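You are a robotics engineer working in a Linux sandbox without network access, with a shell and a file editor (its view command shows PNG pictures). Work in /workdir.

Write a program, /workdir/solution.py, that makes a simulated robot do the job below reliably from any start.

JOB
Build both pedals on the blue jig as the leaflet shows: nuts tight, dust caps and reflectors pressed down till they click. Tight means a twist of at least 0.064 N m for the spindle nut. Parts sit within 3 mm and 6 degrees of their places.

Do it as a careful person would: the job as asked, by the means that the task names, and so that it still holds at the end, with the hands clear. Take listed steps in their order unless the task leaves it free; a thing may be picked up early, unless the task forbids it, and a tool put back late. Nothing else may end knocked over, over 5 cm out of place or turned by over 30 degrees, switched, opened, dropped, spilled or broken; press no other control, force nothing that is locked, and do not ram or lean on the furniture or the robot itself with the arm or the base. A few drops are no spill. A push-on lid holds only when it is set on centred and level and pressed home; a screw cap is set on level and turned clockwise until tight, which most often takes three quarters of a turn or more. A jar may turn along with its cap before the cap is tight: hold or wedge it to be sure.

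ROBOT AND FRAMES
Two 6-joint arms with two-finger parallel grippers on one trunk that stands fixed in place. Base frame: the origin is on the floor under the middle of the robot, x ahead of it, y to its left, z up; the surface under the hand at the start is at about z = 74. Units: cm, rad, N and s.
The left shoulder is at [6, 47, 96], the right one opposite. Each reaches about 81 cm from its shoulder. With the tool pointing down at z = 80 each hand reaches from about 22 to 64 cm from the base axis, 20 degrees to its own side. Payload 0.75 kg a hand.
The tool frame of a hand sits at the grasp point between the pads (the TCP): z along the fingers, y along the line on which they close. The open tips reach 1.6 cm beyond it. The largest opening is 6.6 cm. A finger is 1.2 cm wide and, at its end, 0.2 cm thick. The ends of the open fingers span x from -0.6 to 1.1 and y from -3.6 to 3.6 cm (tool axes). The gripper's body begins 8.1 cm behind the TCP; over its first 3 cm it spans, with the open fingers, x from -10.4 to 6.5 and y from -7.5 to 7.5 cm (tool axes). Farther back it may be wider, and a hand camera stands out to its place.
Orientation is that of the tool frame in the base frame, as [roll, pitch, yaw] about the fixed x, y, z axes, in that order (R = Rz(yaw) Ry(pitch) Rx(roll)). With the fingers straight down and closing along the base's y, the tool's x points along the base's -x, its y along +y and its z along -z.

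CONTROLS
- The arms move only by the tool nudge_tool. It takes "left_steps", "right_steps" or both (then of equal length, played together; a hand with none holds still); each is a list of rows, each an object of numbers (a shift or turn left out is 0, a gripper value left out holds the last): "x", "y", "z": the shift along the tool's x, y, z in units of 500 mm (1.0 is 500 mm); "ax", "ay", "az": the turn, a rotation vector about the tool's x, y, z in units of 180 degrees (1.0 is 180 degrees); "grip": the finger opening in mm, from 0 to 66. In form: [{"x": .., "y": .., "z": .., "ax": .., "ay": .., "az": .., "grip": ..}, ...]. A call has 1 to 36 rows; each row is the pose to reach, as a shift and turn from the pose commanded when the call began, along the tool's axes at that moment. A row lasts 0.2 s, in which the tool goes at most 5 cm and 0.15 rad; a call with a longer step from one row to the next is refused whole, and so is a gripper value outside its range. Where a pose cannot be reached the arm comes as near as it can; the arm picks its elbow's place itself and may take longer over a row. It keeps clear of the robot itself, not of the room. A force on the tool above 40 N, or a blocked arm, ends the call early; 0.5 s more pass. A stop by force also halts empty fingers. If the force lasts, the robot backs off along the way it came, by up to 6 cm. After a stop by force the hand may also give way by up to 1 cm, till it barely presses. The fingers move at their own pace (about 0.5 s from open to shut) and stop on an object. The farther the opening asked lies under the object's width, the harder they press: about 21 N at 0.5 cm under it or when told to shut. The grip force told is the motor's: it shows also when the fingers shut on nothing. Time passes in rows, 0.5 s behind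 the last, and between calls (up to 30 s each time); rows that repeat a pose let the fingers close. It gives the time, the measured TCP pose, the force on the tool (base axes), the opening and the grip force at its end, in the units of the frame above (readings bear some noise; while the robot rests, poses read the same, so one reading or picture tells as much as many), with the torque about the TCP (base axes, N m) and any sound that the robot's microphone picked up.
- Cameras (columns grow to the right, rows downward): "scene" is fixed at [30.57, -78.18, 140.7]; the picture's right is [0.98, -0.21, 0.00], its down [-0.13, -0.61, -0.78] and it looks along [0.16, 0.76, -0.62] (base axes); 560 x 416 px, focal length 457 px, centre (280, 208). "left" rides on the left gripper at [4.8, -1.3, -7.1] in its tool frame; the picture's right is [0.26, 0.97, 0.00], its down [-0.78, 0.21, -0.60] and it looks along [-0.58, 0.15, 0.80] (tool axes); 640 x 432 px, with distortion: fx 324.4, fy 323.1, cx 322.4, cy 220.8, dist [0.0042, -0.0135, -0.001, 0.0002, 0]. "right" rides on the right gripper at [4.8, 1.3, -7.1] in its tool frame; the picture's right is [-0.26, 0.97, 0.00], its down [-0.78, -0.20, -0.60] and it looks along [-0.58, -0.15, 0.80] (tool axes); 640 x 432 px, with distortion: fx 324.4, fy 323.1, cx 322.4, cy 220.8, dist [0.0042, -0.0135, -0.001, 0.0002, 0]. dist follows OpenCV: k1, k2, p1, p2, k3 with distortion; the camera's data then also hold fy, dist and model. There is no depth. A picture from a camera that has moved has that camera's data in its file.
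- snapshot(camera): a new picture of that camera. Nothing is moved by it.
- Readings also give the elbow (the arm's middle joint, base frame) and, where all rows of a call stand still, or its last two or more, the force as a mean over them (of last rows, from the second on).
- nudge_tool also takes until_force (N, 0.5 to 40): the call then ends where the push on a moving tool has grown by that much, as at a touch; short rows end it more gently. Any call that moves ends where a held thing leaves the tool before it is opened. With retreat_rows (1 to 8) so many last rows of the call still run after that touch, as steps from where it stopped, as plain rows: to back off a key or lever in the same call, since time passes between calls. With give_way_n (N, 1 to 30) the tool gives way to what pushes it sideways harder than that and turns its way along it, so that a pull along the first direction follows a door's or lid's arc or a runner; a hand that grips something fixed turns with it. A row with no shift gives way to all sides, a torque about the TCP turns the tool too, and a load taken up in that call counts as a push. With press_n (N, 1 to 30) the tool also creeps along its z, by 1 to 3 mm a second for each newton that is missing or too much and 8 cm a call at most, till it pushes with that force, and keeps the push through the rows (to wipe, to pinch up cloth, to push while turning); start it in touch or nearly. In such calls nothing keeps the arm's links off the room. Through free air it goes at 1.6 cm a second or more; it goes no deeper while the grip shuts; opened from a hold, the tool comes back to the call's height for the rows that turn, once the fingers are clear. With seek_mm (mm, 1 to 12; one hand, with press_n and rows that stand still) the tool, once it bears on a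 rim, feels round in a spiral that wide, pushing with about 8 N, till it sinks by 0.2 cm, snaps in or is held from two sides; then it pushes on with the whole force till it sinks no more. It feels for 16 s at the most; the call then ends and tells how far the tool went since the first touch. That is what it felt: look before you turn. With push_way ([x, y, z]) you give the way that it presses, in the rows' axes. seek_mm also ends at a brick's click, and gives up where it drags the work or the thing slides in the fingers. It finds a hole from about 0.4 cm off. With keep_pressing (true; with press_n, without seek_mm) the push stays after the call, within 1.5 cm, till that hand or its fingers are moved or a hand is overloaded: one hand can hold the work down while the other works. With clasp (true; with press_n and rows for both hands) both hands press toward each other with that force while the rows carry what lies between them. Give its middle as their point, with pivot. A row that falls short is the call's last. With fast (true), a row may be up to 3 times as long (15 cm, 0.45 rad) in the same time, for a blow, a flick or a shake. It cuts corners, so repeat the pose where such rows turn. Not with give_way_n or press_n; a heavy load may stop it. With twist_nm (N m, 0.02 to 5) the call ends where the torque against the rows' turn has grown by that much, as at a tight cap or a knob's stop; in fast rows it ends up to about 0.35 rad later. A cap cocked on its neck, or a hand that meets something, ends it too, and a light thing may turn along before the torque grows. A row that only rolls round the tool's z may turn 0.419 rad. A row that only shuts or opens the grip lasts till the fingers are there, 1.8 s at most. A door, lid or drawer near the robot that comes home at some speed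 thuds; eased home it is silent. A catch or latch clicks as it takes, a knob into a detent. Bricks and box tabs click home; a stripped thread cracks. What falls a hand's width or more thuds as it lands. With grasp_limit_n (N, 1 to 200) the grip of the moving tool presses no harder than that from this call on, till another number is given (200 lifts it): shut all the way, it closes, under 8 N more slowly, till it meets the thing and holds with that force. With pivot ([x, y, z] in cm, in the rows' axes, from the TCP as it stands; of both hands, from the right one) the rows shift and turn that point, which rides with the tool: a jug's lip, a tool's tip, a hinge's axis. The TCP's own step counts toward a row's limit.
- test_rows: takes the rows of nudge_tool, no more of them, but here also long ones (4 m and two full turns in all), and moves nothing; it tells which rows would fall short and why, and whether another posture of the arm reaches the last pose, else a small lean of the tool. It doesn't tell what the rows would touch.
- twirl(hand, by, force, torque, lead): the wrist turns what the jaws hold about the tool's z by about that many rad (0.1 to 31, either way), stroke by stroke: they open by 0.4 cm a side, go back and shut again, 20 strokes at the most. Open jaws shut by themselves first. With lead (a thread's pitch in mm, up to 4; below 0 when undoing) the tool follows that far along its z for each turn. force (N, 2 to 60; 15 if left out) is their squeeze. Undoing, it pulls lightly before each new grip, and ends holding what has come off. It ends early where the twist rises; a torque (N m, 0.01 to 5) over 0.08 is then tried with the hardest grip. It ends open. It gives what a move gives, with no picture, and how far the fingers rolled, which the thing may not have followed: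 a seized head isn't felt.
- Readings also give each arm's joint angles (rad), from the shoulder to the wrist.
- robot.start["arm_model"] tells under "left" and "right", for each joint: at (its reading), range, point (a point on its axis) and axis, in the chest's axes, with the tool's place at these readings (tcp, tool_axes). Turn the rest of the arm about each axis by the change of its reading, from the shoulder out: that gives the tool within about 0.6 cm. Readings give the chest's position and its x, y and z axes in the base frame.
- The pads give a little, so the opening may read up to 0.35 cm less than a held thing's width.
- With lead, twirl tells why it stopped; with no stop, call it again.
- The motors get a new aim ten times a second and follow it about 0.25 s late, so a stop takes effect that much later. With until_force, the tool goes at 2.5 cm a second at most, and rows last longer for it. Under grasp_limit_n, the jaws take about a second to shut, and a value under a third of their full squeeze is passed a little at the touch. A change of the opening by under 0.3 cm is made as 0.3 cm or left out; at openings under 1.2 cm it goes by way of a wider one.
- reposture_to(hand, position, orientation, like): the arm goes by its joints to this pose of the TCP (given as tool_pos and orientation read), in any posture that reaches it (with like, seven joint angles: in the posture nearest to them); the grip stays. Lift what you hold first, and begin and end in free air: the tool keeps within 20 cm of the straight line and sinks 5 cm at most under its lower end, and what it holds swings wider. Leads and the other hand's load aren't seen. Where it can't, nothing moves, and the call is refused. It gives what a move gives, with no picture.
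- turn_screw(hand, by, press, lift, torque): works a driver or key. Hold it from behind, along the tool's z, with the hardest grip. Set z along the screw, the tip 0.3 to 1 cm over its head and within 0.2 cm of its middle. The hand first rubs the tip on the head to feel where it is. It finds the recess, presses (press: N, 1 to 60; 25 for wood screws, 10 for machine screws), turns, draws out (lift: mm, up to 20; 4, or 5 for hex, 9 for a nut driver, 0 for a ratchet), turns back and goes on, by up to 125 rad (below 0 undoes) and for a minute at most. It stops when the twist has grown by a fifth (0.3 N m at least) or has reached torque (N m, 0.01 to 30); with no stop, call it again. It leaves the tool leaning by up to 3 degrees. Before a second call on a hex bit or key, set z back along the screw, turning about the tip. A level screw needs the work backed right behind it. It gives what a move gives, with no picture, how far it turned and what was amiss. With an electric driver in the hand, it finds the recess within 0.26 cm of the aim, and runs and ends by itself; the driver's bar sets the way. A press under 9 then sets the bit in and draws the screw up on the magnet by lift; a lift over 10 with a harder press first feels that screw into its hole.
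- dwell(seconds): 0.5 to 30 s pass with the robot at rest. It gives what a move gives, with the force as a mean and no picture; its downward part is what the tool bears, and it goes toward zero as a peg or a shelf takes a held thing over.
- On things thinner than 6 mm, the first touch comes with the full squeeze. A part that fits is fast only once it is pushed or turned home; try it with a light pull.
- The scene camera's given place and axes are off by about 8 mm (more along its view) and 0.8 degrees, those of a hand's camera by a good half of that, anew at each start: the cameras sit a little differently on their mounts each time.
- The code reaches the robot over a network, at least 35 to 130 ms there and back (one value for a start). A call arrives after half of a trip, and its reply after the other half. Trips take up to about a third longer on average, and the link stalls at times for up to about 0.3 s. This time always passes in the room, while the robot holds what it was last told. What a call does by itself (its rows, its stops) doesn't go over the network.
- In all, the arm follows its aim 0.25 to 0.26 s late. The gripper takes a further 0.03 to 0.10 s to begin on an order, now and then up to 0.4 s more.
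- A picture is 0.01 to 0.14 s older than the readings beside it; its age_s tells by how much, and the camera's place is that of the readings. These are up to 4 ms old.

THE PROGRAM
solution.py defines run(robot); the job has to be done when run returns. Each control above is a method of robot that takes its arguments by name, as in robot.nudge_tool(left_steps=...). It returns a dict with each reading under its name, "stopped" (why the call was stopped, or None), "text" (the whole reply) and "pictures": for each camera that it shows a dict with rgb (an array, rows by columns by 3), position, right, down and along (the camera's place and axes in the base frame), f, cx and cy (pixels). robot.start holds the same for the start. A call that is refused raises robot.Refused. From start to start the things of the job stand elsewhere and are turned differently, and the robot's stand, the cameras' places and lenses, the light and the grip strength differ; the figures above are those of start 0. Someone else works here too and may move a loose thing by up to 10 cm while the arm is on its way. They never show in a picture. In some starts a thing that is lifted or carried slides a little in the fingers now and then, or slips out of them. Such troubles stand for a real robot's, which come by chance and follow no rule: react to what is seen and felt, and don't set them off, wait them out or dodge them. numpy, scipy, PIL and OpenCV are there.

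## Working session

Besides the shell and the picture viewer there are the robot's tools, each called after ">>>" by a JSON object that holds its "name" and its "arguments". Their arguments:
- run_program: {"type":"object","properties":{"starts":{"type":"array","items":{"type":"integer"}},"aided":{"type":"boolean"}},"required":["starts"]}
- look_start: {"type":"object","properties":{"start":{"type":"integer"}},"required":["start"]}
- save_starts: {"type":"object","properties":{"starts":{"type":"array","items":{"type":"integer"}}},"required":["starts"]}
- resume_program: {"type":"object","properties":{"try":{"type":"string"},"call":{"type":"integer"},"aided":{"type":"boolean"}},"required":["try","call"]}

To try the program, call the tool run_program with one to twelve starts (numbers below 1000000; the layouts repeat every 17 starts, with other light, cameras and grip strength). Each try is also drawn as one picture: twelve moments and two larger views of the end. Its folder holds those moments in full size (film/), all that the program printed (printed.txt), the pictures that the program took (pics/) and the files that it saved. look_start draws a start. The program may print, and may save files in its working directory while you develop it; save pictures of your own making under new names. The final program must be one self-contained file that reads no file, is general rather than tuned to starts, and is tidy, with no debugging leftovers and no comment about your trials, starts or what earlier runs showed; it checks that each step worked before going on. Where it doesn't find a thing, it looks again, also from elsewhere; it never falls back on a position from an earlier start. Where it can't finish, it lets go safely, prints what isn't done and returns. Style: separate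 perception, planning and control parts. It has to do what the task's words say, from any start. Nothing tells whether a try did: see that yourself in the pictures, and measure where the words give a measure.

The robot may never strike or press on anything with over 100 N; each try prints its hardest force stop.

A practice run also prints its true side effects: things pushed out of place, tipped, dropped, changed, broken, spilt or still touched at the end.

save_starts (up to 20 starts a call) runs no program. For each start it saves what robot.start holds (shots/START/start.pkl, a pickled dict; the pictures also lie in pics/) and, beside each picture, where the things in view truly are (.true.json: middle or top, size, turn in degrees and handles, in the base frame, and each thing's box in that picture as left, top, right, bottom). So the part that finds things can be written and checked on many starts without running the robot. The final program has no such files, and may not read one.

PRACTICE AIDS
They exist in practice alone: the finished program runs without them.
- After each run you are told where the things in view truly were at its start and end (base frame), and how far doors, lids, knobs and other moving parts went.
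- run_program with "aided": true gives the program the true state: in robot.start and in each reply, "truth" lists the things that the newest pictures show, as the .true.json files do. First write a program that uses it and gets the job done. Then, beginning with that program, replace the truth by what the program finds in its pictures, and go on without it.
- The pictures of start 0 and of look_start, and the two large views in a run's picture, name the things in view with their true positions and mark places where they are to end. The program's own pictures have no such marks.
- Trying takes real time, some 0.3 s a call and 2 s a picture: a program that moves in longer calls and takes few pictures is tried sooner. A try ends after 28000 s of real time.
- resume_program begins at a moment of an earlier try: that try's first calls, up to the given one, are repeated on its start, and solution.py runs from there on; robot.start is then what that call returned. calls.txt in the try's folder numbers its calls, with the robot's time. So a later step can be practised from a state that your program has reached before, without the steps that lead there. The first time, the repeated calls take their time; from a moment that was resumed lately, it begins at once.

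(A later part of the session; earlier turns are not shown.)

>>> {"name": "run_program", "arguments": {"starts": [7], "aided": true}}

```text
start 7: the program ran to its end; ended at 42 s after 52 calls; force stops 0; side effects: none; picture: runs/003_start7/film.png
truly, at the start (base frame, cm): pedal spindle middle [63.8, 16.9, 81.7], turned -97.0 degrees; dust seal middle [48.7, 18.7, 76.4], turned -97.0 degrees; inner bearing middle [49.4, 24.5, 76.5], turned -97.0 degrees; pedal body middle [50.5, 46.3, 78.4], turned -74.0 degrees; outer bearing middle [50.1, 30.3, 76.5], turned -97.0 degrees; spindle washer middle [50.8, 36.0, 76.4], turned -97.0 degrees; pedal spindle middle [65.9, -14.3, 81.7], turned -91.0 degrees; dust seal middle [50.7, -14.1, 76.4], turned -91.0 degrees; inner bearing middle [50.6, -19.9, 76.5], turned -91.0 degrees; pedal body middle [55.3, -40.2, 78.4], turned 56.0 degrees; outer bearing middle [50.5, -25.7, 76.5], turned -91.0 degrees; spindle washer middle [50.5, -31.5, 76.4], turned -91.0 degrees; spindle nut middle [55.9, 17.9, 76.6], turned -97.0 degrees; dust cap middle [40.9, 16.4, 75.0], turned -35.0 degrees; pedal reflector middle [57.3, 29.6, 78.5], turned -97.0 degrees; pedal reflector middle [58.0, 35.4, 78.5], turned -97.0 degrees
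truly, at the end (base frame, cm): pedal spindle middle [63.8, 16.9, 81.7], turned -97.0 degrees; dust seal middle [48.7, 18.7, 76.4], turned -97.0 degrees; inner bearing middle [49.4, 24.5, 76.5], turned -97.0 degrees; pedal body middle [50.5, 46.3, 78.4], turned -74.0 degrees; outer bearing middle [50.1, 30.3, 76.5], turned -97.0 degrees; spindle washer middle [50.8, 36.0, 76.4], turned -97.0 degrees; pedal spindle middle [65.9, -14.3, 81.7], turned -91.0 degrees; dust seal middle [50.7, -14.1, 76.4], turned -91.0 degrees; inner bearing middle [50.6, -19.9, 76.5], turned -91.0 degrees; pedal body middle [55.3, -40.2, 78.4], turned 56.0 degrees; outer bearing middle [50.5, -25.7, 76.5], turned -91.0 degrees; spindle washer middle [50.5, -31.5, 76.4], turned -91.0 degrees; spindle nut middle [55.9, 17.9, 76.6], turned -97.0 degrees; dust cap middle [40.9, 16.4, 75.0], turned -35.0 degrees; pedal reflector middle [57.3, 29.6, 78.5], turned -97.0 degrees; pedal reflector middle [58.0, 35.4, 78.5], turned -97.0 degrees
row 2: joint 5 at its end (1 is at the shoulder); short by 83.9 cm and 0.0 rad; no clear posture reaches the last pose from here)', 'left hand would fall short': 'row 2 (row 2: joint 5 at its end (1 is at the shoulder); short by 83.9 cm and 0.0 rad; no clear posture reaches the last pose from here)', 'truth': [{'name': 'pedal spindle', 'centre': [63.8, 16.9, 81.7], 'size': [2.1, 2.1, 12.6], 'yaw': -97.0, 'tilt': 0, 'foot_top_z': [75.4, 88.0]}, {'name': 'dust seal', 'centre': [48.7, 18.7, 76.4], 'size': [2.2, 2.1, 0.3], 'yaw': -97.0, 'tilt': 0, 'foot_top_z': [76.3, 76.6]}, {'name': 'inner bearing', 'centre': [49.4, 24.5, 76.5], 'size': [2.1, 2.0, 0.5], 'yaw': -97.0, 'tilt': 0, 'foot_top_z': [76.3, 76.8]}, {'name': 'pedal body', 'centre': [50.5, 46.3, 78.4], 'size':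 [9.5, 2.5, 8.8], 'yaw': -74.0, 'tilt': 0, 'foot_top_z': [74.0, 82.8]}, {'name': 'outer bearing', 'centre': [50.1, 30.3, 76.5], 'size': [1.6, 1.5, 0.5], 'yaw': -97.0, 'tilt': 0, 'foot_top_z': [76.3, 76.8]}, {'name': 'spindle washer', 'centre': [50.8, 36.0, 76.4], 'size': [1.6, 1.6, 0.2], 'yaw': -97.0, 'tilt': 0, 'foot_top_z': [76.3, 76.5]}, {'name': 'pedal spindle', 'centre': [65.9, -14.3, 81.7], 'size': [2.1, 2.1, 12.6], 'yaw': -91.0, 'tilt': 0, 'foot_top_z': [75.4, 88.0]}, {'name': 'dust seal', 'centre': [50.7, -14.1, 76.4], 'size': [2.2, 2.1, 0.3], 'yaw': -91.0, 'tilt': 0, 'foot_top_z': [76.3, 76.6]}, {'name': 'inner bearing', 'centre': [50.6, -19.9, 76.5], 'size': [2.1, 2.0, 0.5], 'yaw': -91.0, 'tilt': 0, 'foot_top_z': [76.3, 76.8]}, {'name': 'pedal body', 'centre': [55.3, -40.2, 78.4], 'size': [9.5, 2.5, 8.8], 'yaw': 56.0, 'tilt': 0, 'foot_top_z': [74.0, 82.8]}, {'name': 'outer bearing', 'centre': [50.5, -25.7, 76.5], 'size': [1.6, 1.5, 0.5], 'yaw': -91.0, 'tilt': 0, 'foot_top_z': [76.3, 76.8]}, {'name': 'spindle washer', 'centre': [50.5, -31.5, 76.4], 'size': [1.6, 1.6, 0.2], 'yaw': -91.0, 'tilt': 0, 'foot_top_z': [76.3, 76.5]}, {'name': 'spindle nut', 'centre': [55.9, 17.9, 76.6], 'size': [1.3, 1.5, 0.6], 'yaw': -97.0, 'tilt': 0, 'foot_top_z': [76.3, 76.9]}, {'name': 'dust cap', 'centre': [40.9, 16.4, 75.0], 'size': [2.6, 2.6, 2.0], 'yaw': -35.0, 'tilt': 0, 'foot_top_z': [74.0, 76.0]}, {'name': 'pedal reflector', 'centre': [57.3, 29.6, 78.5], 'size': [0.5, 1.4, 6.2], 'yaw': -97.0, 'tilt': 0, 'foot_top_z': [75.4, 81.6]}, {'name': 'pedal reflector', 'centre': [58.0, 35.4, 78.5], 'size': [0.5, 1.4, 6.2], 'yaw': -97.0, 'tilt': 0, 'foot_top_z': [75.4, 81.6]}], 'pictures': {}}
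18.175956964492798
```

```bash
cd /workdir/runs/003_start7; ls -R . | head -70; cut -c1-600 printed.txt | head -120; head -20 calls.txt | cut -c1-300
```

```text
.:
calls.txt
film
film.png
log.pkl
pics
printed.txt
solution.py

./film:
00_0s.png
01_5s.png
02_5s.png
03_11s.png
04_16s.png
05_22s.png
06_22s.png
07_27s.png
08_33s.png
09_38s.png
10_38s.png
11_42s.png

./pics:
000_left.json
000_left.png
000_right.json
000_right.png
000_scene.json
000_scene.png
003_left.json
003_left.png
006_left.json
006_left.png
008_left.json
008_left.png
010_left.json
010_left.png
012_left.json
012_left.png
015_left.json
015_left.png
017_left.json
017_left.png
/workdir/runs/003_start7 ['.link', 'solution.py', 'printed.txt', 'pics'] 3.13.15 (main, Aug  5 2026, 12:25:43) [GCC 15.3.0] 2
right cmd [ 26. -30. 106.] err [0.25 0.17 0.36] rot [-0.32  0.63  0.21] f [2.2 2.  1.3] gap 6.59 t 2.2 None []
clock: 2.2
left_tool_pos: [32.27, 14.51, 106.26]
left_orientation: [3.128, -0.009, 3.138]
left_ft_force: [-0.7, 0.8, -0.7]
left_torque: [0.01, -0.03, 0.01]
left_finger_gap: 6.59
left_gripper_force: 0.1
left_joint angles: [0.892, 0.215, 0.0, 1.283, 0.0, 1.662, 0.887]
left_elbow: [13.71, 37.5, 123.99]
right_tool_pos: [26.25, -29.83, 106.36]
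right_orientation: [-3.136, -0.011, -3.138]
right_ft_force: [2.2, 2.0, 1.3]
right_torque: [0.03, -0.08, 0.0]
right_finger_gap: 6.59
right_gripper_force: 0.0
right_joint angles: [0.7, -0.302, 0.0, 1.876, 0.003, 1.58, 0.695]
right_elbow: [3.52, -49.09, 126.38]
right joints allow a turn about the tool's z of: [2.269, -3.665]
chest position: [0.02, -0.01, 96.0]
chest axes: [[1.0, 0.0, 0.0], [0.0, 1.0, 0.0], [0.0, 0.0, 1.0]]
{'stopped': None, 'clock': 2.2, 'left_tool_pos': [32.27, 14.51, 106.26], 'left_orientation': [3.128, -0.009, 3.138], 'left_ft_force': [-0.7, 0.8, -0.7], 'left_torque': [0.01, -0.03, 0.01], 'left_finger_gap': 6.59, 'left_gripper_force': 0.1, 'left_joint angles': [0.892, 0.215, 0.0, 1.283, 0.0, 1.662, 0.887], 'left_elbow': [13.71, 37.5, 123.99], 'right_tool_pos': [26.25, -29.83, 106.36], 'right_orientation': [-3.136, -0.011, -3.138], 'right_ft_force': [2.2, 2.0, 1.3], 'right_torque': [0.03, -0.08, 0.0], 'right_finger_gap': 6.59, 'right_gripper_force': 0.0, 'right_joint angles': [0.7, -0.302, 0.0
left cmd [ 45.   5. 100.] err [-1.85  1.32  0.67] rot [ 0.49  0.4  -0.09] f [-1.4  1.8  0.1] gap 6.59 t 4.2 None []
taken
dict_keys(['stopped', 'text', 'taken', 'truth', 'pictures'])
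2.0456531047821045
left cmd [ 58.   0. 100.] err [-14.8    6.39   0.51] rot [ 0.9  17.59  0.04] f [-2.   1.6  0.8] gap 6.59 t 5.1 None []
left cmd [ 64.   8. 100.] err [-14.86   6.24  -2.64] rot [ 1.25 18.51  0.38] f [ 9.3 -6.2  1.2] gap 6.59 t 6.5 None []
left cmd [ 64.  -8. 100.] err [-15.13  19.02  -1.65] rot [ 0.83 17.7  -0.26] f [ 0.  -0.3 -0.6] gap 6.59 t 7.6 None []
left cmd [64. -8. 92.] err [-17.5   19.51  -2.53] rot [ 1.84 18.9   0.04] f [ 5.6 -4.7 -1.2] gap 6.59 t 9.0 None []
left cmd [64.  8. 92.] err [-17.38  19.17  -1.85] rot [ 0.87 18.28  0.22] f [ 5.5 -3.6 -1.2] gap 6.59 t 10.9 None []
left cmd [50.  0. 98.] err [-14.82  19.62   1.81] rot [ 1.68 18.28 -0.25] f [ 0.6  0.3 -1.7] gap 6.59 t 12.8 None []
left cmd [50.1  0.  98. ] err [-14.8   19.51   2.12] rot [ 1.4  17.99 -0.24] f [-0.6  0.5 -1.9] gap 6.59 t 13.7 None []
left cmd [50.2  0.  98. ] err [-14.89  19.5    2.19] rot [ 1.4  18.1  -0.26] f [-0.4  0.4 -3.3] gap 6.59 t 14.5 None []
left cmd [50.3  0.  98. ] err [-14.96  19.47   2.27] rot [ 1.28 17.99 -0.17] f [-1.3  1.3 -2.8] gap 6.59 t 15.2 None []
left cmd [50.4  0.  98. ] err [-15.03  19.44   2.36] rot [ 1.18 17.82 -0.27] f [-1.5  1.4 -1.8] gap 6.59 t 16.0 None []
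left cmd [50.5  0.  98. ] err [-15.09  19.42   2.41] rot [ 1.13 17.7  -0.26] f [-2.8  1.6 -2.5] gap 6.59 t 16.8 None []
left cmd [50.6  0.  98. ] err [-15.15  19.4    2.42] rot [ 1.13 17.7  -0.26] f [-2.7  1.8 -1.6] gap 6.59 t 17.6 None []
left cmd [50.5  0.  98. ] err [-15.04  19.4    2.43] rot [ 1.13 17.7  -0.26] f [-0.4  1.2 -0.5] gap 6.59 t 18.4 None []
left cmd [50.4  0.  98. ] err [-14.93  19.39   2.44] rot [ 1.13 17.7  -0.26] f [-0.6 -0.3 -0.4] gap 6.59 t 19.2 None []
left cmd [50.3  0.  98. ] err [-14.83  19.39   2.45] rot [ 1.01 17.59 -0.25] f [ 0.   0.4 -0.7] gap 6.59 t 20.0 None []
left cmd [50.2  0.  98. ] err [-14.72  19.39   2.45] rot [ 1.01 17.59 -0.25] f [ 3.5 -3.3  1.3] gap 6.59 t 20.8 None []
left cmd [50.1  0.  98. ] err [-14.63  19.39   2.45] rot [ 1.01 17.59 -0.25] f [ 2.4 -1.4  0.7] gap 6.59 t 21.6 None []
left cmd [50.  0. 98.] err [-14.53  19.39   2.46] rot [ 1.01 17.59 -0.25] f [ 2.4 -1.9  0.4] gap 6.59 t 22.4 None []
left cmd [50.   0.1 98. ] err [-14.55  19.31   2.44] rot [ 1.01 17.7  -0.25] f [ 4.4 -2.6  0.9] gap 6.59 t 23.2 None []
left cmd [50.   0.2 98. ] err [-14.56  19.21   2.44] rot [ 1.13 17.7  -0.26] f [ 3.6 -3.2  1.2] gap 6.59 t 24.0 None []
left cmd [50.   0.3 98. ] err [-14.63  19.15   2.39] rot [ 1.07 17.82 -0.26] f [ 5.2 -3.8  0.9] gap 6.59 t 24.8 None []
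left cmd [50.   0.4 98. ] err [-14.68  19.09   2.37] rot [ 1.17 17.93 -0.21] f [ 4.6 -3.9  1.5] gap 6.59 t 25.6 None []
left cmd [50.   0.5 98. ] err [-14.71  19.05   2.35] rot [ 1.17 17.93 -0.21] f [ 4.7 -3.8  0.3] gap 6.59 t 26.4 None []
left cmd [50.   0.6 98. ] err [-14.76  19.04   2.36] rot [ 1.28 17.99 -0.18] f [ 4.9 -3.9  1.8] gap 6.59 t 27.1 None []
left cmd [50.   0.5 98. ] err [-14.77  19.15   2.36] rot [ 1.28 17.99 -0.18] f [ 2.9 -1.9 -0.2] gap 6.59 t 27.9 None []
left cmd [50.   0.4 98. ] err [-14.77  19.25   2.37] rot [ 1.28 17.99 -0.18] f [ 2.8 -2.3 -0.3] gap 6.59 t 28.7 None []
left cmd [50.   0.3 98. ] err [-14.77  19.35   2.38] rot [ 1.17 17.99 -0.21] f [ 1.3 -1.1 -1. ] gap 6.59 t 29.5 None []
left cmd [50.   0.2 98. ] err [-14.77  19.45   2.4 ] rot [ 1.17 17.88 -0.16] f [ 0.   0.3 -1. ] gap 6.59 t 30.3 None []
left cmd [50.   0.1 98. ] err [-14.76  19.55   2.41] rot [ 1.17 17.88 -0.16] f [ 0.1 -1.2 -1. ] gap 6.59 t 31.1 None []
left cmd [50.  0. 98.] err [-14.77  19.62   2.42] rot [ 1.17 17.88 -0.16] f [-2.3  1.9 -2.4] gap 6.59 t 31.9 None []
left cmd [50.   0.  98.1] err [-14.74  19.61   2.42] rot [ 1.17 17.82 -0.16] f [-2.7  2.4 -1.9] gap 6.59 t 32.7 None []
left cmd [50.   0.  98.2] err [-14.72  19.58   2.45] rot [ 1.11 17.82 -0.15] f [-1.8  1.8 -1.8] gap 6.59 t 33.5 None []
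left cmd [50.   0.  98.3] err [-14.71  19.57   2.37] rot [ 1.11 17.7  -0.14] f [-1.8  2.2 -1.5] gap 6.59 t 34.2 None []
left cmd [50.   0.  98.4] err [-14.76  19.51   2.46] rot [ 1.11 17.7  -0.14] f [-3.1  2.  -3.3] gap 6.59 t 35.0 None []
left cmd [50.   0.  98.5] err [-14.72  19.49   2.52] rot [ 1.11 17.7  -0.14] f [-2.8  2.3 -1.6] gap 6.59 t 35.8 None []
left cmd [50.   0.  98.6] err [-14.66  19.48   2.6 ] rot [ 1.01 17.59 -0.25] f [-2.4  3.  -2. ] gap 6.59 t 36.6 None []
left cmd [50.   0.  98.5] err [-14.66  19.48   2.71] rot [ 1.01 17.59 -0.25] f [ 0.4  0.3 -0.2] gap 6.59 t 37.4 None []
left cmd [50.   0.  98.4] err [-14.62  19.44   2.8 ] rot [ 0.9  17.53 -0.23] f [ 1.1 -1.5  1.2] gap 6.59 t 38.2 None []
left cmd [50.   0.  98.3] err [-14.63  19.44   2.9 ] rot [ 0.9  17.53 -0.23] f [-0.1 -0.5  0. ] gap 6.59 t 39.0 None []
left cmd [50.   0.  98.2] err [-14.58  19.35   2.92] rot [ 0.73 17.3  -0.2 ] f [ 3.3 -2.6  1.5] gap 6.59 t 39.8 None []
left cmd [50.   0.  98.1] err [-14.59  19.36   2.88] rot [ 0.71 17.3  -0.08] f [ 2.8 -2.   1.7] gap 6.59 t 40.7 None []
left cmd [50.  0. 98.] err [-14.61  19.33   2.98] rot [ 0.73 17.3  -0.2 ] f [-0.3  0.4  1.7] gap 6.59 t 41.5 None []
{'stopped': None, 'text': 'left hand would fall short: row 2 (row 2: joint 5 at its end (1 is at the shoulder); short by 83.9 cm and 0.0 rad; no clear posture reaches the last pose from here)', 'left hand would fall short': 'row 2 (row 2: joint 5 at its end (1 is at the shoulder); short by 83.9 cm and 0.0 rad; no clear posture reaches the last pose from here)', 'truth': [{'name': 'pedal spindle', 'centre': [63.8, 16.9, 81.7], 'size': [2.1, 2.1, 12.6], 'yaw': -97.0, 'tilt': 0, 'foot_top_z': [75.4, 88.0]}, {'name': 'dust seal', 'centre': [48.7, 18.7, 76.4], 'size': [2.2, 2.1, 0.3], 'yaw': -97.0,
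18.175956964492798
1 2.2 s nudge_tool
2 4.2 s nudge_tool
3 4.3 s snapshot
4 5.1 s nudge_tool
5 5.2 s snapshot
6 6.5 s nudge_tool
7 6.6 s snapshot
8 7.6 s nudge_tool
9 7.7 s snapshot
10 9.0 s nudge_tool
11 9.1 s snapshot
12 10.9 s nudge_tool
13 11.0 s snapshot
14 12.8 s nudge_tool
15 12.9 s snapshot
16 13.7 s nudge_tool
17 14.5 s nudge_tool
18 15.2 s nudge_tool
19 16.0 s nudge_tool
20 16.8 s nudge_tool
```

```bash
cd /workdir/runs/003_start7; python3 -c "
import pickle
L=pickle.load(open('log.pkl','rb'))
for i in (3,5,7,9,11,13,15):
    r=L[i]; print(i,[ (k,v) for k,v in r.items() if k not in ('text','truth','pictures') and not k.startswith('right_') and not k.startswith('chest')]); print()
"
```

```text
3 [('stopped', None), ('clock', 4.2), ('left_tool_pos', [43.15, 6.32, 100.67]), ('left_orientation', [3.133, -0.007, 3.14]), ('left_ft_force', [-1.4, 1.8, 0.1]), ('left_torque', [-0.06, -0.08, 0.0]), ('left_finger_gap', 6.59), ('left_gripper_force', 0.2), ('left_joint angles', [0.831, 0.932, 0.0, 0.243, 0.0, 1.977, 0.827]), ('left_elbow', [24.6, 26.59, 109.12]), ('left hand out of reach, approached as far as the arm can', 'row 6 (row 6: the arm is stretched; short by 2.2 cm and 0.0 rad)'), ("left joints allow a turn about the tool's z of", [3.84, -2.094])]

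5 [('stopped', None), ('clock', 5.1), ('left_tool_pos', [43.2, 6.39, 100.51]), ('left_orientation', [3.126, -0.007, 3.14]), ('left_ft_force', [-2.0, 1.6, 0.8]), ('left_torque', [-0.01, 0.05, 0.0]), ('left_finger_gap', 6.59), ('left_gripper_force', 0.1), ('left_joint angles', [0.831, 0.939, 0.0, 0.234, -0.005, 1.984, 0.827]), ('left_elbow', [24.7, 26.5, 108.9]), ('left hand out of reach, approached as far as the arm can', 'row 1 (row 1: the arm is stretched; short by 2.7 cm and 0.052 rad)'), ("left joints allow a turn about the tool's z of", [3.84, -2.094])]

7 [('stopped', None), ('clock', 6.5), ('left_tool_pos', [49.14, 14.24, 97.36]), ('left_orientation', [3.119, -0.023, -3.138]), ('left_ft_force', [9.3, -6.2, 1.2]), ('left_torque', [0.07, 0.11, 0.03]), ('left_finger_gap', 6.59), ('left_gripper_force', 0.0), ('left_joint angles', [0.651, 0.764, 0.0, 0.679, -0.005, 1.73, 0.653]), ('left_elbow', [25.92, 31.79, 113.51]), ("left joints allow a turn about the tool's z of", [3.665, -2.269])]

9 [('stopped', None), ('clock', 7.6), ('left_tool_pos', [48.87, 11.02, 98.35]), ('left_orientation', [3.128, -0.009, 3.135]), ('left_ft_force', [0.0, -0.3, -0.6]), ('left_torque', [0.03, 0.07, -0.02]), ('left_finger_gap', 6.59), ('left_gripper_force', 0.0), ('left_joint angles', [0.7, 0.962, 0.0, 0.267, -0.005, 1.929, 0.689]), ('left_elbow', [27.4, 29.01, 108.3]), ('left hand out of reach, approached as far as the arm can', 'row 2 (row 2: the arm is stretched; short by 2.2 cm and 0.0 rad)'), ("left joints allow a turn about the tool's z of", [3.665, -2.269])]

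11 [('stopped', None), ('clock', 9.0), ('left_tool_pos', [46.5, 11.51, 89.47]), ('left_orientation', [3.11, -0.03, 3.138]), ('left_ft_force', [5.6, -4.7, -1.2]), ('left_torque', [0.05, 0.07, -0.01]), ('left_finger_gap', 6.59), ('left_gripper_force', 0.1), ('left_joint angles', [0.721, 0.761, 0.0, 0.949, -0.005, 1.475, 0.717]), ('left_elbow', [24.83, 30.49, 113.59]), ("left joints allow a turn about the tool's z of", [3.665, -2.269])]

13 [('stopped', None), ('clock', 10.9), ('left_tool_pos', [46.62, 27.17, 90.15]), ('left_orientation', [3.126, -0.019, -3.14]), ('left_ft_force', [5.5, -3.6, -1.2]), ('left_torque', [0.02, 0.04, 0.04]), ('left_finger_gap', 6.59), ('left_gripper_force', 0.0), ('left_joint angles', [0.456, 0.422, 0.0, 1.518, -0.005, 1.227, 0.457]), ('left_elbow', [21.88, 39.2, 120.92]), ("left joints allow a turn about the tool's z of", [3.491, -2.618])]

15 [('stopped', None), ('clock', 12.8), ('left_tool_pos', [35.18, 19.62, 99.81]), ('left_orientation', [3.112, -0.319, 3.142]), ('left_ft_force', [0.6, 0.3, -1.7]), ('left_torque', [-0.01, -0.11, 0.01]), ('left_finger_gap', 6.59), ('left_gripper_force', 0.0), ('left_joint angles', [0.668, 0.332, 0.0, 1.361, 0.175, 1.717, 0.665]), ('left_elbow', [18.12, 37.5, 122.4]), ("left joints allow a turn about the tool's z of", [3.665, -2.269])]
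```

View /workdir/runs/003_start7/film.png

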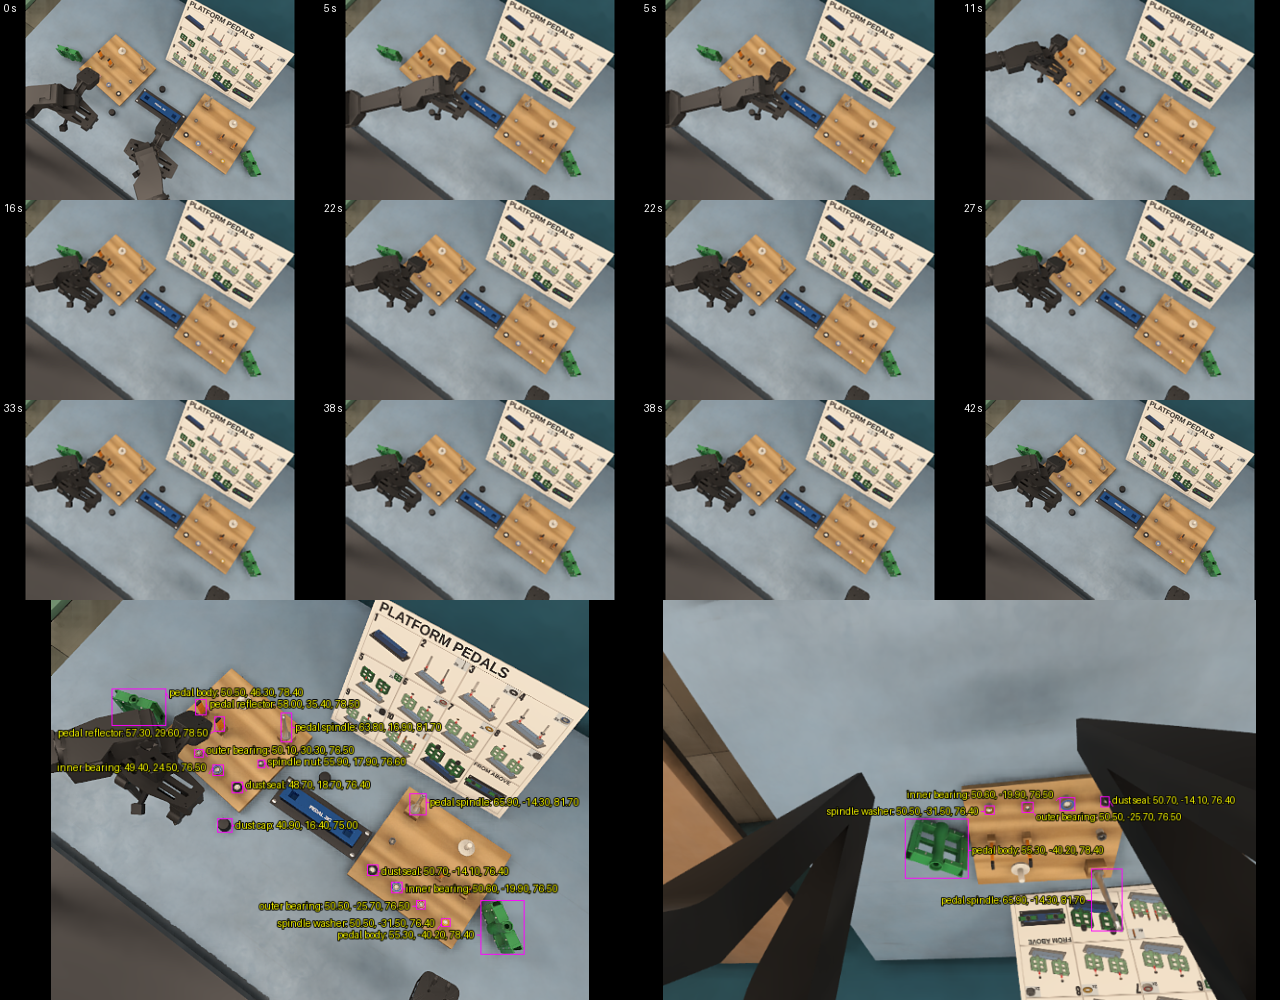

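```bash
cd /workdir; cat > dev/jigpos.py <<'EOF'
import pickle, numpy as np, cv2, json
def back(c,u,v,z):
    d=np.array(c['along'])+np.array(c['right'])*(u-c['cx'])/c['f']+np.array(c['down'])*(v-c['cy'])/c['f']
    return np.array(c['position'])+d*(z-c['position'][2])/d[2]
for i in range(17):
    s=pickle.load(open(f'shots/{i}/start.pkl','rb')); c=s['pictures']['scene']
    hsv=cv2.cvtColor(c['rgb'],cv2.COLOR_RGB2HSV)
    m=((hsv[...,0]>102)&(hsv[...,0]<118)&(hsv[...,1]>150)&(hsv[...,2]>40)).astype(np.uint8)
    m=cv2.morphologyEx(m,cv2.MORPH_CLOSE,np.ones((3,3)))
    n,l,st,ce=cv2.connectedComponentsWithStats(m)
    best=None
    for k in range(1,n):
        p=back(c,*ce[k],76)
        if 35<p[0]<75 and abs(p[1])<20 and (best is None or st[k,4]>st[best,4]): best=k
    ys,xs=np.nonzero(l==best)
    P=np.array([back(c,x,y,76)[:2] for x,y in zip(xs,ys)],np.float32)
    (cx,cy),(w,h),a=cv2.minAreaRect(P)
    if w<h: w,h,a=h,w,a+90
    d=np.array([np.cos(np.radians(a)),np.sin(np.radians(a))]); d*=np.sign(d[1])
    sl,sr=np.array([cx,cy])+6*d,np.array([cx,cy])-6*d
    print(i,np.round([cx,cy,w,h,np.degrees(np.arctan2(d[1],d[0]))-90],1),'dist L %.1f R %.1f'%(np.linalg.norm(sl-[6,47]),np.linalg.norm(sr-[6,-47])), s['arm_model']['left']['point'][1], s['arm_model']['right']['point'][1])
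EOF
python3 dev/jigpos.py
```

```text
0 [53.5 -0.3 20.6  3.9  0.1] dist L 63.0 R 62.5 [6.0, 47.0, 0.0] [6.0, -47.0, 0.0]
1 [55.7  0.8 20.9  3.8 -0.2] dist L 64.0 R 64.9 [6.0, 47.0, 0.0] [6.0, -47.0, 0.0]
2 [52.8 -0.4 20.7  3.9  0.1] dist L 62.5 R 62.0 [6.0, 47.0, 0.0] [6.0, -47.0, 0.0]
3 [52.1 -7.  15.5  4.7  1.6] dist L 66.4 R 57.4 [6.0, 47.0, 0.0] [6.0, -47.0, 0.0]
4 [54.3  2.2 18.2  3.7  0. ] dist L 62.0 R 64.8 [6.0, 47.0, 0.0] [6.0, -47.0, 0.0]
5 [51.9  2.5 20.8  4.7 -0.2] dist L 59.9 R 63.3 [6.0, 47.0, 0.0] [6.0, -47.0, 0.0]
6 [53.8 -1.1 20.8  4.7 -0.8] dist L 63.7 R 62.2 [6.0, 47.0, 0.0] [6.0, -47.0, 0.0]
7 [53.7  0.  18.2  3.7  0.5] dist L 62.8 R 62.9 [6.0, 47.0, 0.0] [6.0, -47.0, 0.0]
8 [55.2 -8.4 20.4  4.8 -0.1] dist L 69.8 R 59.0 [6.0, 47.0, 0.0] [6.0, -47.0, 0.0]
9 [54.1  3.3 21.   4.2  0.1] dist L 61.1 R 65.4 [6.0, 47.0, 0.0] [6.0, -47.0, 0.0]
10 [53.7 -7.2 20.1  4.6  0.1] dist L 67.8 R 58.5 [6.0, 47.0, 0.0] [6.0, -47.0, 0.0]
11 [53.5  2.7 23.7  6.4  0.3] dist L 61.0 R 64.6 [6.0, 47.0, 0.0] [6.0, -47.0, 0.0]
12 [54.7  0.8 20.6  3.7 -0.2] dist L 63.1 R 64.1 [6.0, 47.0, 0.0] [6.0, -47.0, 0.0]
13 [54.9  4.8 23.3  6.  -0.2] dist L 60.8 R 67.0 [6.0, 47.0, 0.0] [6.0, -47.0, 0.0]
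14 [54.9 -1.8 19.8  4.1  2.1] dist L 64.8 R 62.9 [6.0, 47.0, 0.0] [6.0, -47.0, 0.0]
15 [54.9  6.  12.5  4.1  1.6] dist L 60.0 R 68.0 [6.0, 47.0, 0.0] [6.0, -47.0, 0.0]
16 [53.6  4.2 19.9  3.8 -0.2] dist L 60.2 R 65.6 [6.0, 47.0, 0.0] [6.0, -47.0, 0.0]
```

```bash
cd /workdir; cat > dev/base0.py <<'EOF'
import math, pickle, time, os, sys
import numpy as np
import cv2
from scipy.spatial.transform import Rotation as Rot

def rz(a): return Rot.from_euler('z', a).as_matrix()
def ry(a): return Rot.from_euler('y', a).as_matrix()
def rx(a): return Rot.from_euler('x', a).as_matrix()
D = math.radians
def tool_R(az, tilt, roll=0.0): return rz(az) @ ry(math.pi - tilt) @ rz(roll)
class Kin:
    def __init__(s, side):
        s.s = 1.0 if side == 'right' else -1.0
        s.sh = np.array([6.0, -47.0 * s.s, 96.0])
        s.lo = np.array([-3.054, -1.815, 0.26, -3.054, -1.83, -3.054]); s.hi = np.array([3.054, 1.22, 3.1, 3.054, 2.199, 3.054])
    def fk(s, q):
        A = rz(s.s * q[0]); B = A @ ry(q[1] + q[2])
        w = s.sh + A @ ry(q[1]) @ [6, 0, 30] + B @ [0, 0, 30]
        R = B @ rz(s.s * q[3]) @ ry(q[4]) @ rz(s.s * q[5])
        return w + 20 * R[:, 2], R
    def ik(s, p, R, flip=False):
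        w = p - 20 * R[:, 2] - s.sh
        az = math.atan2(w[1], w[0]); r = math.hypot(w[0], w[1]); d = np.linalg.norm(w)
        L1 = math.hypot(6, 30); o = math.atan2(6, 30)
        c = (d * d - L1 * L1 - 900) / (2 * L1 * 30)
        if abs(c) > 1: return None
        e = math.acos(c)
        a1 = math.atan2(r, w[2]) - math.atan2(30 * math.sin(e), L1 + 30 * math.cos(e))
        M = (rz(az) @ ry(a1 + e)).T @ R
        b = math.acos(np.clip(M[2, 2], -1, 1)); a = math.atan2(M[1, 2], M[0, 2]); g = math.atan2(M[2, 1], -M[2, 0])
        return np.array([s.s * az, a1 - o, e + o, s.s * a, b, s.s * g])
    def ok(s, p, R):
        q = s.ik(np.array(p, float), R)
        return q is not None and bool(np.all(q > s.lo) and np.all(q < s.hi))
    def az(s, p): return math.atan2(p[1] - s.sh[1], p[0] - s.sh[0])
LOG = []
class Arm:
    def __init__(s, robot, side):
        s.robot, s.side = robot, side
        s.k = Kin(side)
        s.take(robot.start)
        s.cp, s.cR = s.p.copy(), s.R.copy()
    def take(s, r):
        s.r = r
        s.p = np.array(r[s.side + '_tool_pos'], float)
        s.R = Rot.from_euler('xyz', r[s.side + '_orientation']).as_matrix()
        s.f = np.array(r[s.side + '_ft_force'])
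        s.gap = r[s.side + '_finger_gap']
        s.q = np.delete(np.array(r[s.side + '_joint angles']), 2)
        LOG.append(dict(r, side=s.side, cp=getattr(s, 'cp', None), cR=getattr(s, 'cR', None)))
    def row(s, p, R, grip=None):
        d = s.cR.T @ (p - s.cp) / 50.0
        a = Rot.from_matrix(s.cR.T @ R).as_rotvec() / math.pi
        r = dict(x=d[0], y=d[1], z=d[2], ax=a[0], ay=a[1], az=a[2])
        r = {k: float(v) for k, v in r.items()}
        if grip is not None: r['grip'] = float(grip)
        return r
    def report(s):
        r = s.r
        extra = {k: v for k, v in r.items() if not k.startswith(('left_', 'right_', 'chest', 'left joints', 'right joints')) and k not in ('text', 'truth', 'pictures', 'clock', 'stopped')}
        print(s.side, 'cmd', s.cp.round(2), 'err', (s.p - s.cp).round(2), 'rot', np.degrees(Rot.from_matrix(s.R @ s.cR.T).as_rotvec()).round(2), 'f', s.f, 'gap', s.gap, r[s.side + '_gripper_force'], 't', r['clock'], r['stopped'], extra or '')
    def posture(s, p, R):
        p = np.array(p, float)
        q = s.k.ik(p, R)
        r = s.robot.reposture_to(hand=s.side, position=[float(v) for v in p], orientation=[float(v) for v in Rot.from_matrix(R).as_euler('xyz')], like=[float(v) for v in np.insert(q, 2, 0.0)])
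        s.cp, s.cR = p, R
        s.take(r); s.report()
    def go(s, p, R=None, grip=None, step=3.0, hold=0, **kw):
        p = np.array(p, float); R = s.cR if R is None else R
        rv = Rot.from_matrix(s.cR.T @ R).as_rotvec()
        n = int(max(1, math.ceil(np.linalg.norm(p - s.cp) / step), math.ceil(np.linalg.norm(rv) / 0.13)))
        poses = [(s.cp + (p - s.cp) * k / n, s.cR @ Rot.from_rotvec(rv * k / n).as_matrix()) for k in range(1, n + 1)]
        if not all(s.k.ok(*x) for x in poses):
            print('UNREACHABLE', p); return None
        return s.play(poses + [poses[-1]] * hold, grip, **kw)
    def play(s, poses, grip=None, **kw):
        r = s.robot.nudge_tool(**{s.side + '_steps': [s.row(p, R, grip) for p, R in poses]}, **kw)
        s.cp, s.cR = poses[-1]
        s.take(r); s.report()
        return r
    def at(s, p, tilt, daz=0, roll=0, **kw):
        return s.go(p, tool_R(s.k.az(p) + D(daz), D(tilt), D(roll)), **kw)
    def snap(s):
        r = s.robot.snapshot(camera=s.side)
        LOG.append(dict(r, side=s.side, p=s.p, R=s.R, q=s.q, gap=s.gap))
        return r
EOF
cat > dev/x2.py <<'EOF'

def run(robot):
    L, R = Arm(robot, 'left'), Arm(robot, 'right')
    for a in (L, R): print(a.k.fk(a.q)[0], a.p, a.k.ik(a.p, a.R), a.q)
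    R.posture([30, -30, 104], tool_R(0.6, 0))
    L.posture([35, 25, 104], tool_R(-0.6, 0))
    try:
        # leaflet
        L.at([62, 14, 98], 40, 20); L.snap()
        L.at([68, 14, 96], 50, 20); L.snap()
        L.at([66, 6, 93], 50, 20); L.snap()
        L.at([66, 6, 86], 45, 20); L.snap()
        L.at([60, 6, 95], 45, 20)
        # jig
        L.at([52, 8, 92], 10, 0); L.snap()
        L.at([52, 8, 84], 10, 0); L.snap()
        L.at([52, 8, 94], 10, 0)
        # tray
        L.at([46, 26, 96], 0, 0); L.snap()
        L.at([46, 24, 84], 0, 0); L.snap()
        L.at([46, 34, 84], 0, 0); L.snap()
        L.at([53, 19, 83], 0, 0); L.snap()
        L.at([46, 22, 96], 0, 0)
        L.at([58, 21, 92], 30, 0); L.snap()
        L.at([58, 21, 84], 40, 0); L.snap()
        L.at([52, 21, 96], 20, 0)
        L.at([53, 33, 85], 30, 0); L.snap()
        L.at([50, 33, 96], 0, 0)
        # body
        L.at([50, 46, 90], 0, 0); L.snap()
        L.at([50, 46, 86], -25, 0); L.snap()
        L.at([46, 46, 90], 0, 0)
        L.at([42, 46, 83], 30, 0); L.snap()
        L.at([42, 46, 96], 0, 0)
        L.at([50.5, 46, 90], 0, 0, 70); L.snap()
        L.at([50.5, 46, 87], -25, 70, 0); L.snap()
        L.at([45, 40, 100], 0, 0, 0)
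        for g in (66, 40, 20, 10, 0):
            L.go(L.cp, grip=g, hold=3); L.snap()
    finally:
        pickle.dump(LOG, open('log.pkl', 'wb'))
EOF
cat dev/base0.py dev/x2.py > solution.py
```

```text
(no output)
```

>>> {"name": "run_program", "arguments": {"starts": [7], "aided": true}}

```text
start 7: the program ran to its end; ended at 60 s after 56 calls; force stops 0; side effects: none; picture: runs/004_start7/film.png
truly, at the start (base frame, cm): pedal spindle middle [63.8, 16.9, 81.7], turned -97.0 degrees; dust seal middle [48.7, 18.7, 76.4], turned -97.0 degrees; inner bearing middle [49.4, 24.5, 76.5], turned -97.0 degrees; pedal body middle [50.5, 46.3, 78.4], turned -74.0 degrees; outer bearing middle [50.1, 30.3, 76.5], turned -97.0 degrees; spindle washer middle [50.8, 36.0, 76.4], turned -97.0 degrees; pedal spindle middle [65.9, -14.3, 81.7], turned -91.0 degrees; dust seal middle [50.7, -14.1, 76.4], turned -91.0 degrees; inner bearing middle [50.6, -19.9, 76.5], turned -91.0 degrees; pedal body middle [55.3, -40.2, 78.4], turned 56.0 degrees; outer bearing middle [50.5, -25.7, 76.5], turned -91.0 degrees; spindle washer middle [50.5, -31.5, 76.4], turned -91.0 degrees; spindle nut middle [55.9, 17.9, 76.6], turned -97.0 degrees; dust cap middle [40.9, 16.4, 75.0], turned -35.0 degrees; pedal reflector middle [57.3, 29.6, 78.5], turned -97.0 degrees; pedal reflector middle [58.0, 35.4, 78.5], turned -97.0 degrees
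truly, at the end (base frame, cm): pedal spindle middle [63.8, 16.9, 81.7], turned -97.0 degrees; dust seal middle [48.7, 18.7, 76.4], turned -97.0 degrees; inner bearing middle [49.4, 24.5, 76.5], turned -97.0 degrees; pedal body middle [50.5, 46.3, 78.4], turned -74.0 degrees; outer bearing middle [50.1, 30.3, 76.5], turned -97.0 degrees; spindle washer middle [50.8, 36.0, 76.4], turned -97.0 degrees; pedal spindle middle [65.9, -14.3, 81.7], turned -91.0 degrees; dust seal middle [50.7, -14.1, 76.4], turned -91.0 degrees; inner bearing middle [50.6, -19.9, 76.5], turned -91.0 degrees; pedal body middle [55.3, -40.2, 78.4], turned 56.0 degrees; outer bearing middle [50.5, -25.7, 76.5], turned -91.0 degrees; spindle washer middle [50.5, -31.5, 76.4], turned -91.0 degrees; spindle nut middle [55.9, 17.9, 76.6], turned -97.0 degrees; dust cap middle [40.9, 16.4, 75.0], turned -35.0 degrees; pedal reflector middle [57.3, 29.6, 78.5], turned -97.0 degrees; pedal reflector middle [58.0, 35.4, 78.5], turned -97.0 degrees
. 84.] err [0.14 0.4  0.29] rot [0.17 0.37 0.36] f [ 1.  -0.1  1.6] gap 6.59 0.0 t 19.3 None 
left cmd [46. 34. 84.] err [-0.24  0.19 -1.37] rot [0.61 1.97 0.04] f [ 5.2 -1.4 -1.5] gap 6.59 0.1 t 20.8 None 
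left cmd [53. 19. 83.] err [-0.23  0.66 -0.93] rot [0.48 0.85 0.27] f [-5.6  3.7  0.4] gap 6.59 0.2 t 22.8 None 
left cmd [46. 22. 96.] err [ 0.16 -0.13 -1.62] rot [0.88 1.34 0.23] f [ 5.4 -4.   0.2] gap 6.59 0.0 t 24.8 None 
left cmd [58. 21. 92.] err [-0.12  0.03 -0.48] rot [ 0.42  0.66 -0.07] f [ 1.  -0.9  1.1] gap 6.59 0.0 t 26.6 None 
left cmd [58. 21. 84.] err [-0.03  0.04 -0.47] rot [0.29 0.63 0.04] f [ 0.9 -0.4  1. ] gap 6.59 0.0 t 27.8 None 
left cmd [52. 21. 96.] err [-0.4   0.26 -2.37] rot [1.38 2.05 0.17] f [ 0.3  0.4 -2.4] gap 6.59 0.1 t 29.5 None 
left cmd [53. 33. 85.] err [ 0.01 -0.22 -0.43] rot [ 0.07  0.49 -0.16] f [1.8 0.3 2.5] gap 6.59 0.0 t 31.5 None 
left cmd [50. 33. 96.] err [-0.56  0.14 -0.94] rot [ 0.38  0.9  -0.03] f [-4.2  1.9 -0.9] gap 6.59 0.0 t 33.2 None 
left cmd [50. 46. 90.] err [-0.03 -0.1  -0.32] rot [0.1  0.57 0.06] f [1.  0.  2.7] gap 6.59 0.1 t 34.8 None 
left cmd [50. 46. 86.] err [-0.45 -0.11 -0.7 ] rot [0.1  0.84 0.08] f [-6.   0.1  0.5] gap 6.59 0.0 t 36.4 None 
left cmd [46. 46. 90.] err [-0.14  0.   -1.02] rot [0.01 2.01 0.14] f [ 4.7 -0.5 -1.7] gap 6.59 0.1 t 37.9 None 
left cmd [42. 46. 83.] err [-0.23  0.03 -0.64] rot [ 0.31  1.17 -0.12] f [ 2.3  0.7 -0.7] gap 6.59 0.1 t 39.8 None 
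left cmd [42. 46. 96.] err [-0.35 -0.19 -0.58] rot [0.22 0.68 0.3 ] f [-3.6 -0.2 -0.6] gap 6.59 0.1 t 41.5 None 
left cmd [50.5 46.  90. ] err [-0.51 -0.08 -0.48] rot [0.11 1.28 0.1 ] f [-4.8  0.4 -0.6] gap 6.59 0.0 t 44.1 None 
left cmd [50.5 46.  87. ] err [-0.22 -0.11 -1.11] rot [-0.04  1.27 -0.76] f [ 4.3  0.9 -0.4] gap 6.59 0.1 t 48.6 None 
left cmd [ 45.  40. 100.] err [ 0.16  0.16 -1.09] rot [0.08 1.62 0.35] f [ 4.6 -0.4  0.8] gap 6.59 0.0 t 51.6 None 
left cmd [ 45.  40. 100.] err [ 0.16  0.19 -1.1 ] rot [0.19 1.6  0.35] f [ 4.5 -0.5 -0.4] gap 6.59 0.0 t 53.0 None 
left cmd [ 45.  40. 100.] err [ 0.11  0.19 -1.08] rot [0.21 1.71 0.17] f [ 1.8 -0.6 -0.6] gap 4.02 0.0 t 54.7 None 
left cmd [ 45.  40. 100.] err [ 0.04  0.21 -1.05] rot [0.22 1.76 0.17] f [ 1.2 -0.4 -1.3] gap 1.99 0.1 t 56.4 None 
left cmd [ 45.  40. 100.] err [ 0.04  0.23 -1.04] rot [0.51 1.71 0.17] f [ 3.4 -0.5 -0.8] gap 1.01 0.1 t 58.1 None 
left cmd [ 45.  40. 100.] err [ 0.06  0.17 -1.03] rot [0.27 1.7  0.23] f [ 2.9 -0.8  0.3] gap 0.0 26.2 t 59.7 None
```

```bash
cd /workdir; cat > dev/sheet.py <<'EOF'
import sys, glob
from PIL import Image, ImageDraw
# usage: sheet.py out cols scale rot files...
out, cols, scale, rot = sys.argv[1], int(sys.argv[2]), float(sys.argv[3]), int(sys.argv[4])
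fs = sys.argv[5:]
ims = []
for f in fs:
    im = Image.open(f).convert('RGB').rotate(rot)
    im = im.resize((int(im.width*scale), int(im.height*scale)), Image.LANCZOS)
    ImageDraw.Draw(im).text((3, 3), f.split('/')[-1], fill=(255, 255, 0))
    ims.append(im)
w, h = max(i.width for i in ims), max(i.height for i in ims)
W = Image.new('RGB', (w*cols, h*((len(ims)+cols-1)//cols)))
for j, im in enumerate(ims): W.paste(im, ((j%cols)*w, (j//cols)*h))
W.save(out)
EOF
head -16 runs/004_start7/printed.txt; ls runs/004_start7/pics/*.png | xargs -n1 basename | tr '\n' ' '; P=(runs/004_start7/pics/*_left.png); python3 dev/sheet.py tmp/a.png 2 1.5 180 ${P[@]:1:4}; python3 dev/sheet.py tmp/b.png 2 1.5 180 ${P[@]:5:6}
```

```text
[ 32.27874726  14.42327677 106.21386067] [ 32.28  14.5  106.26] [ 8.91587248e-01  2.12819214e-01  1.28452908e+00 -1.60118192e-03
  1.66046807e+00  8.87802975e-01] [0.892 0.215 1.283 0.    1.66  0.887]
[ 33.53716414 -10.61984533 100.2878902 ] [ 33.57 -10.7  100.31] [9.21114464e-01 3.51338518e-01 1.27932835e+00 2.87005669e-04
 1.52700333e+00 9.17443976e-01] [0.922 0.354 1.276 0.002 1.529 0.916]
right cmd [ 30. -30. 104.] err [ 0.05  0.17 -0.54] rot [-0.63  0.89 -0.19] f [2.7 2.1 1.3] gap 6.59 0.0 t 1.5 None 
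left cmd [ 35.  25. 104.] err [ 0.09 -0.13 -0.89] rot [0.91 1.18 0.31] f [ 4.1 -3.   1.3] gap 6.59 0.2 t 2.9 None 
left cmd [62. 14. 98.] err [-0.69  0.08 -1.47] rot [ 0.8   1.66 -0.08] f [-6.   4.6 -0.1] gap 6.59 0.0 t 5.4 None 
left cmd [68. 14. 96.] err [-0.44  0.43 -1.67] rot [ 0.85  1.76 -0.22] f [-5.9  4.7  0.1] gap 6.59 0.1 t 6.7 None 
left cmd [66.  6. 93.] err [-0.37  0.26 -1.28] rot [0.85 1.24 0.12] f [-7.5  6.4 -0.5] gap 6.59 0.0 t 8.0 None 
left cmd [66.  6. 86.] err [-0.49  0.02 -1.46] rot [ 0.94  1.08 -0.13] f [-7.1  5.6  0.3] gap 6.59 0.1 t 9.5 None 
left cmd [60.  6. 95.] err [-0.11  0.02 -2.99] rot [1.4  1.62 0.23] f [ 6.7 -6.  -1.4] gap 6.59 0.1 t 11.1 None 
left cmd [52.  8. 92.] err [-0.25 -0.03 -1.06] rot [0.8  0.63 0.01] f [-4.7  4.2 -0.7] gap 6.59 0.0 t 12.9 None 
left cmd [52.  8. 84.] err [-0.17 -0.1  -0.47] rot [ 0.57  0.53 -0.01] f [ 0.8 -1.4  1.9] gap 6.59 0.1 t 14.1 None 
left cmd [52.  8. 94.] err [-0.35  0.35 -3.02] rot [ 2.13  2.37 -0.01] f [ 0.4 -0.4 -2.1] gap 6.59 0.0 t 15.6 None 
left cmd [46. 26. 96.] err [-0.08  0.15 -1.28] rot [ 0.86  1.56 -0.01] f [ 5.3 -3.   0.7] gap 6.59 0.0 t 17.7 None 
left cmd [46. 24. 84.] err [0.14 0.4  0.29] rot [0.17 0.37 0.36] f [ 1.  -0.1  1.6] gap 6.59 0.0 t 19.3 None 
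000_left.png 000_right.png 000_scene.png 005_left.png 007_left.png 009_left.png 011_left.png 015_left.png 017_left.png 021_left.png 023_left.png 025_left.png 028_left.png 031_left.png 034_left.png 037_left.png 041_left.png 043_left.png 047_left.png 050_left.png 053_left.png 056_left.png 059_left.png 061_left.png 063_left.png 066_left.png 
```

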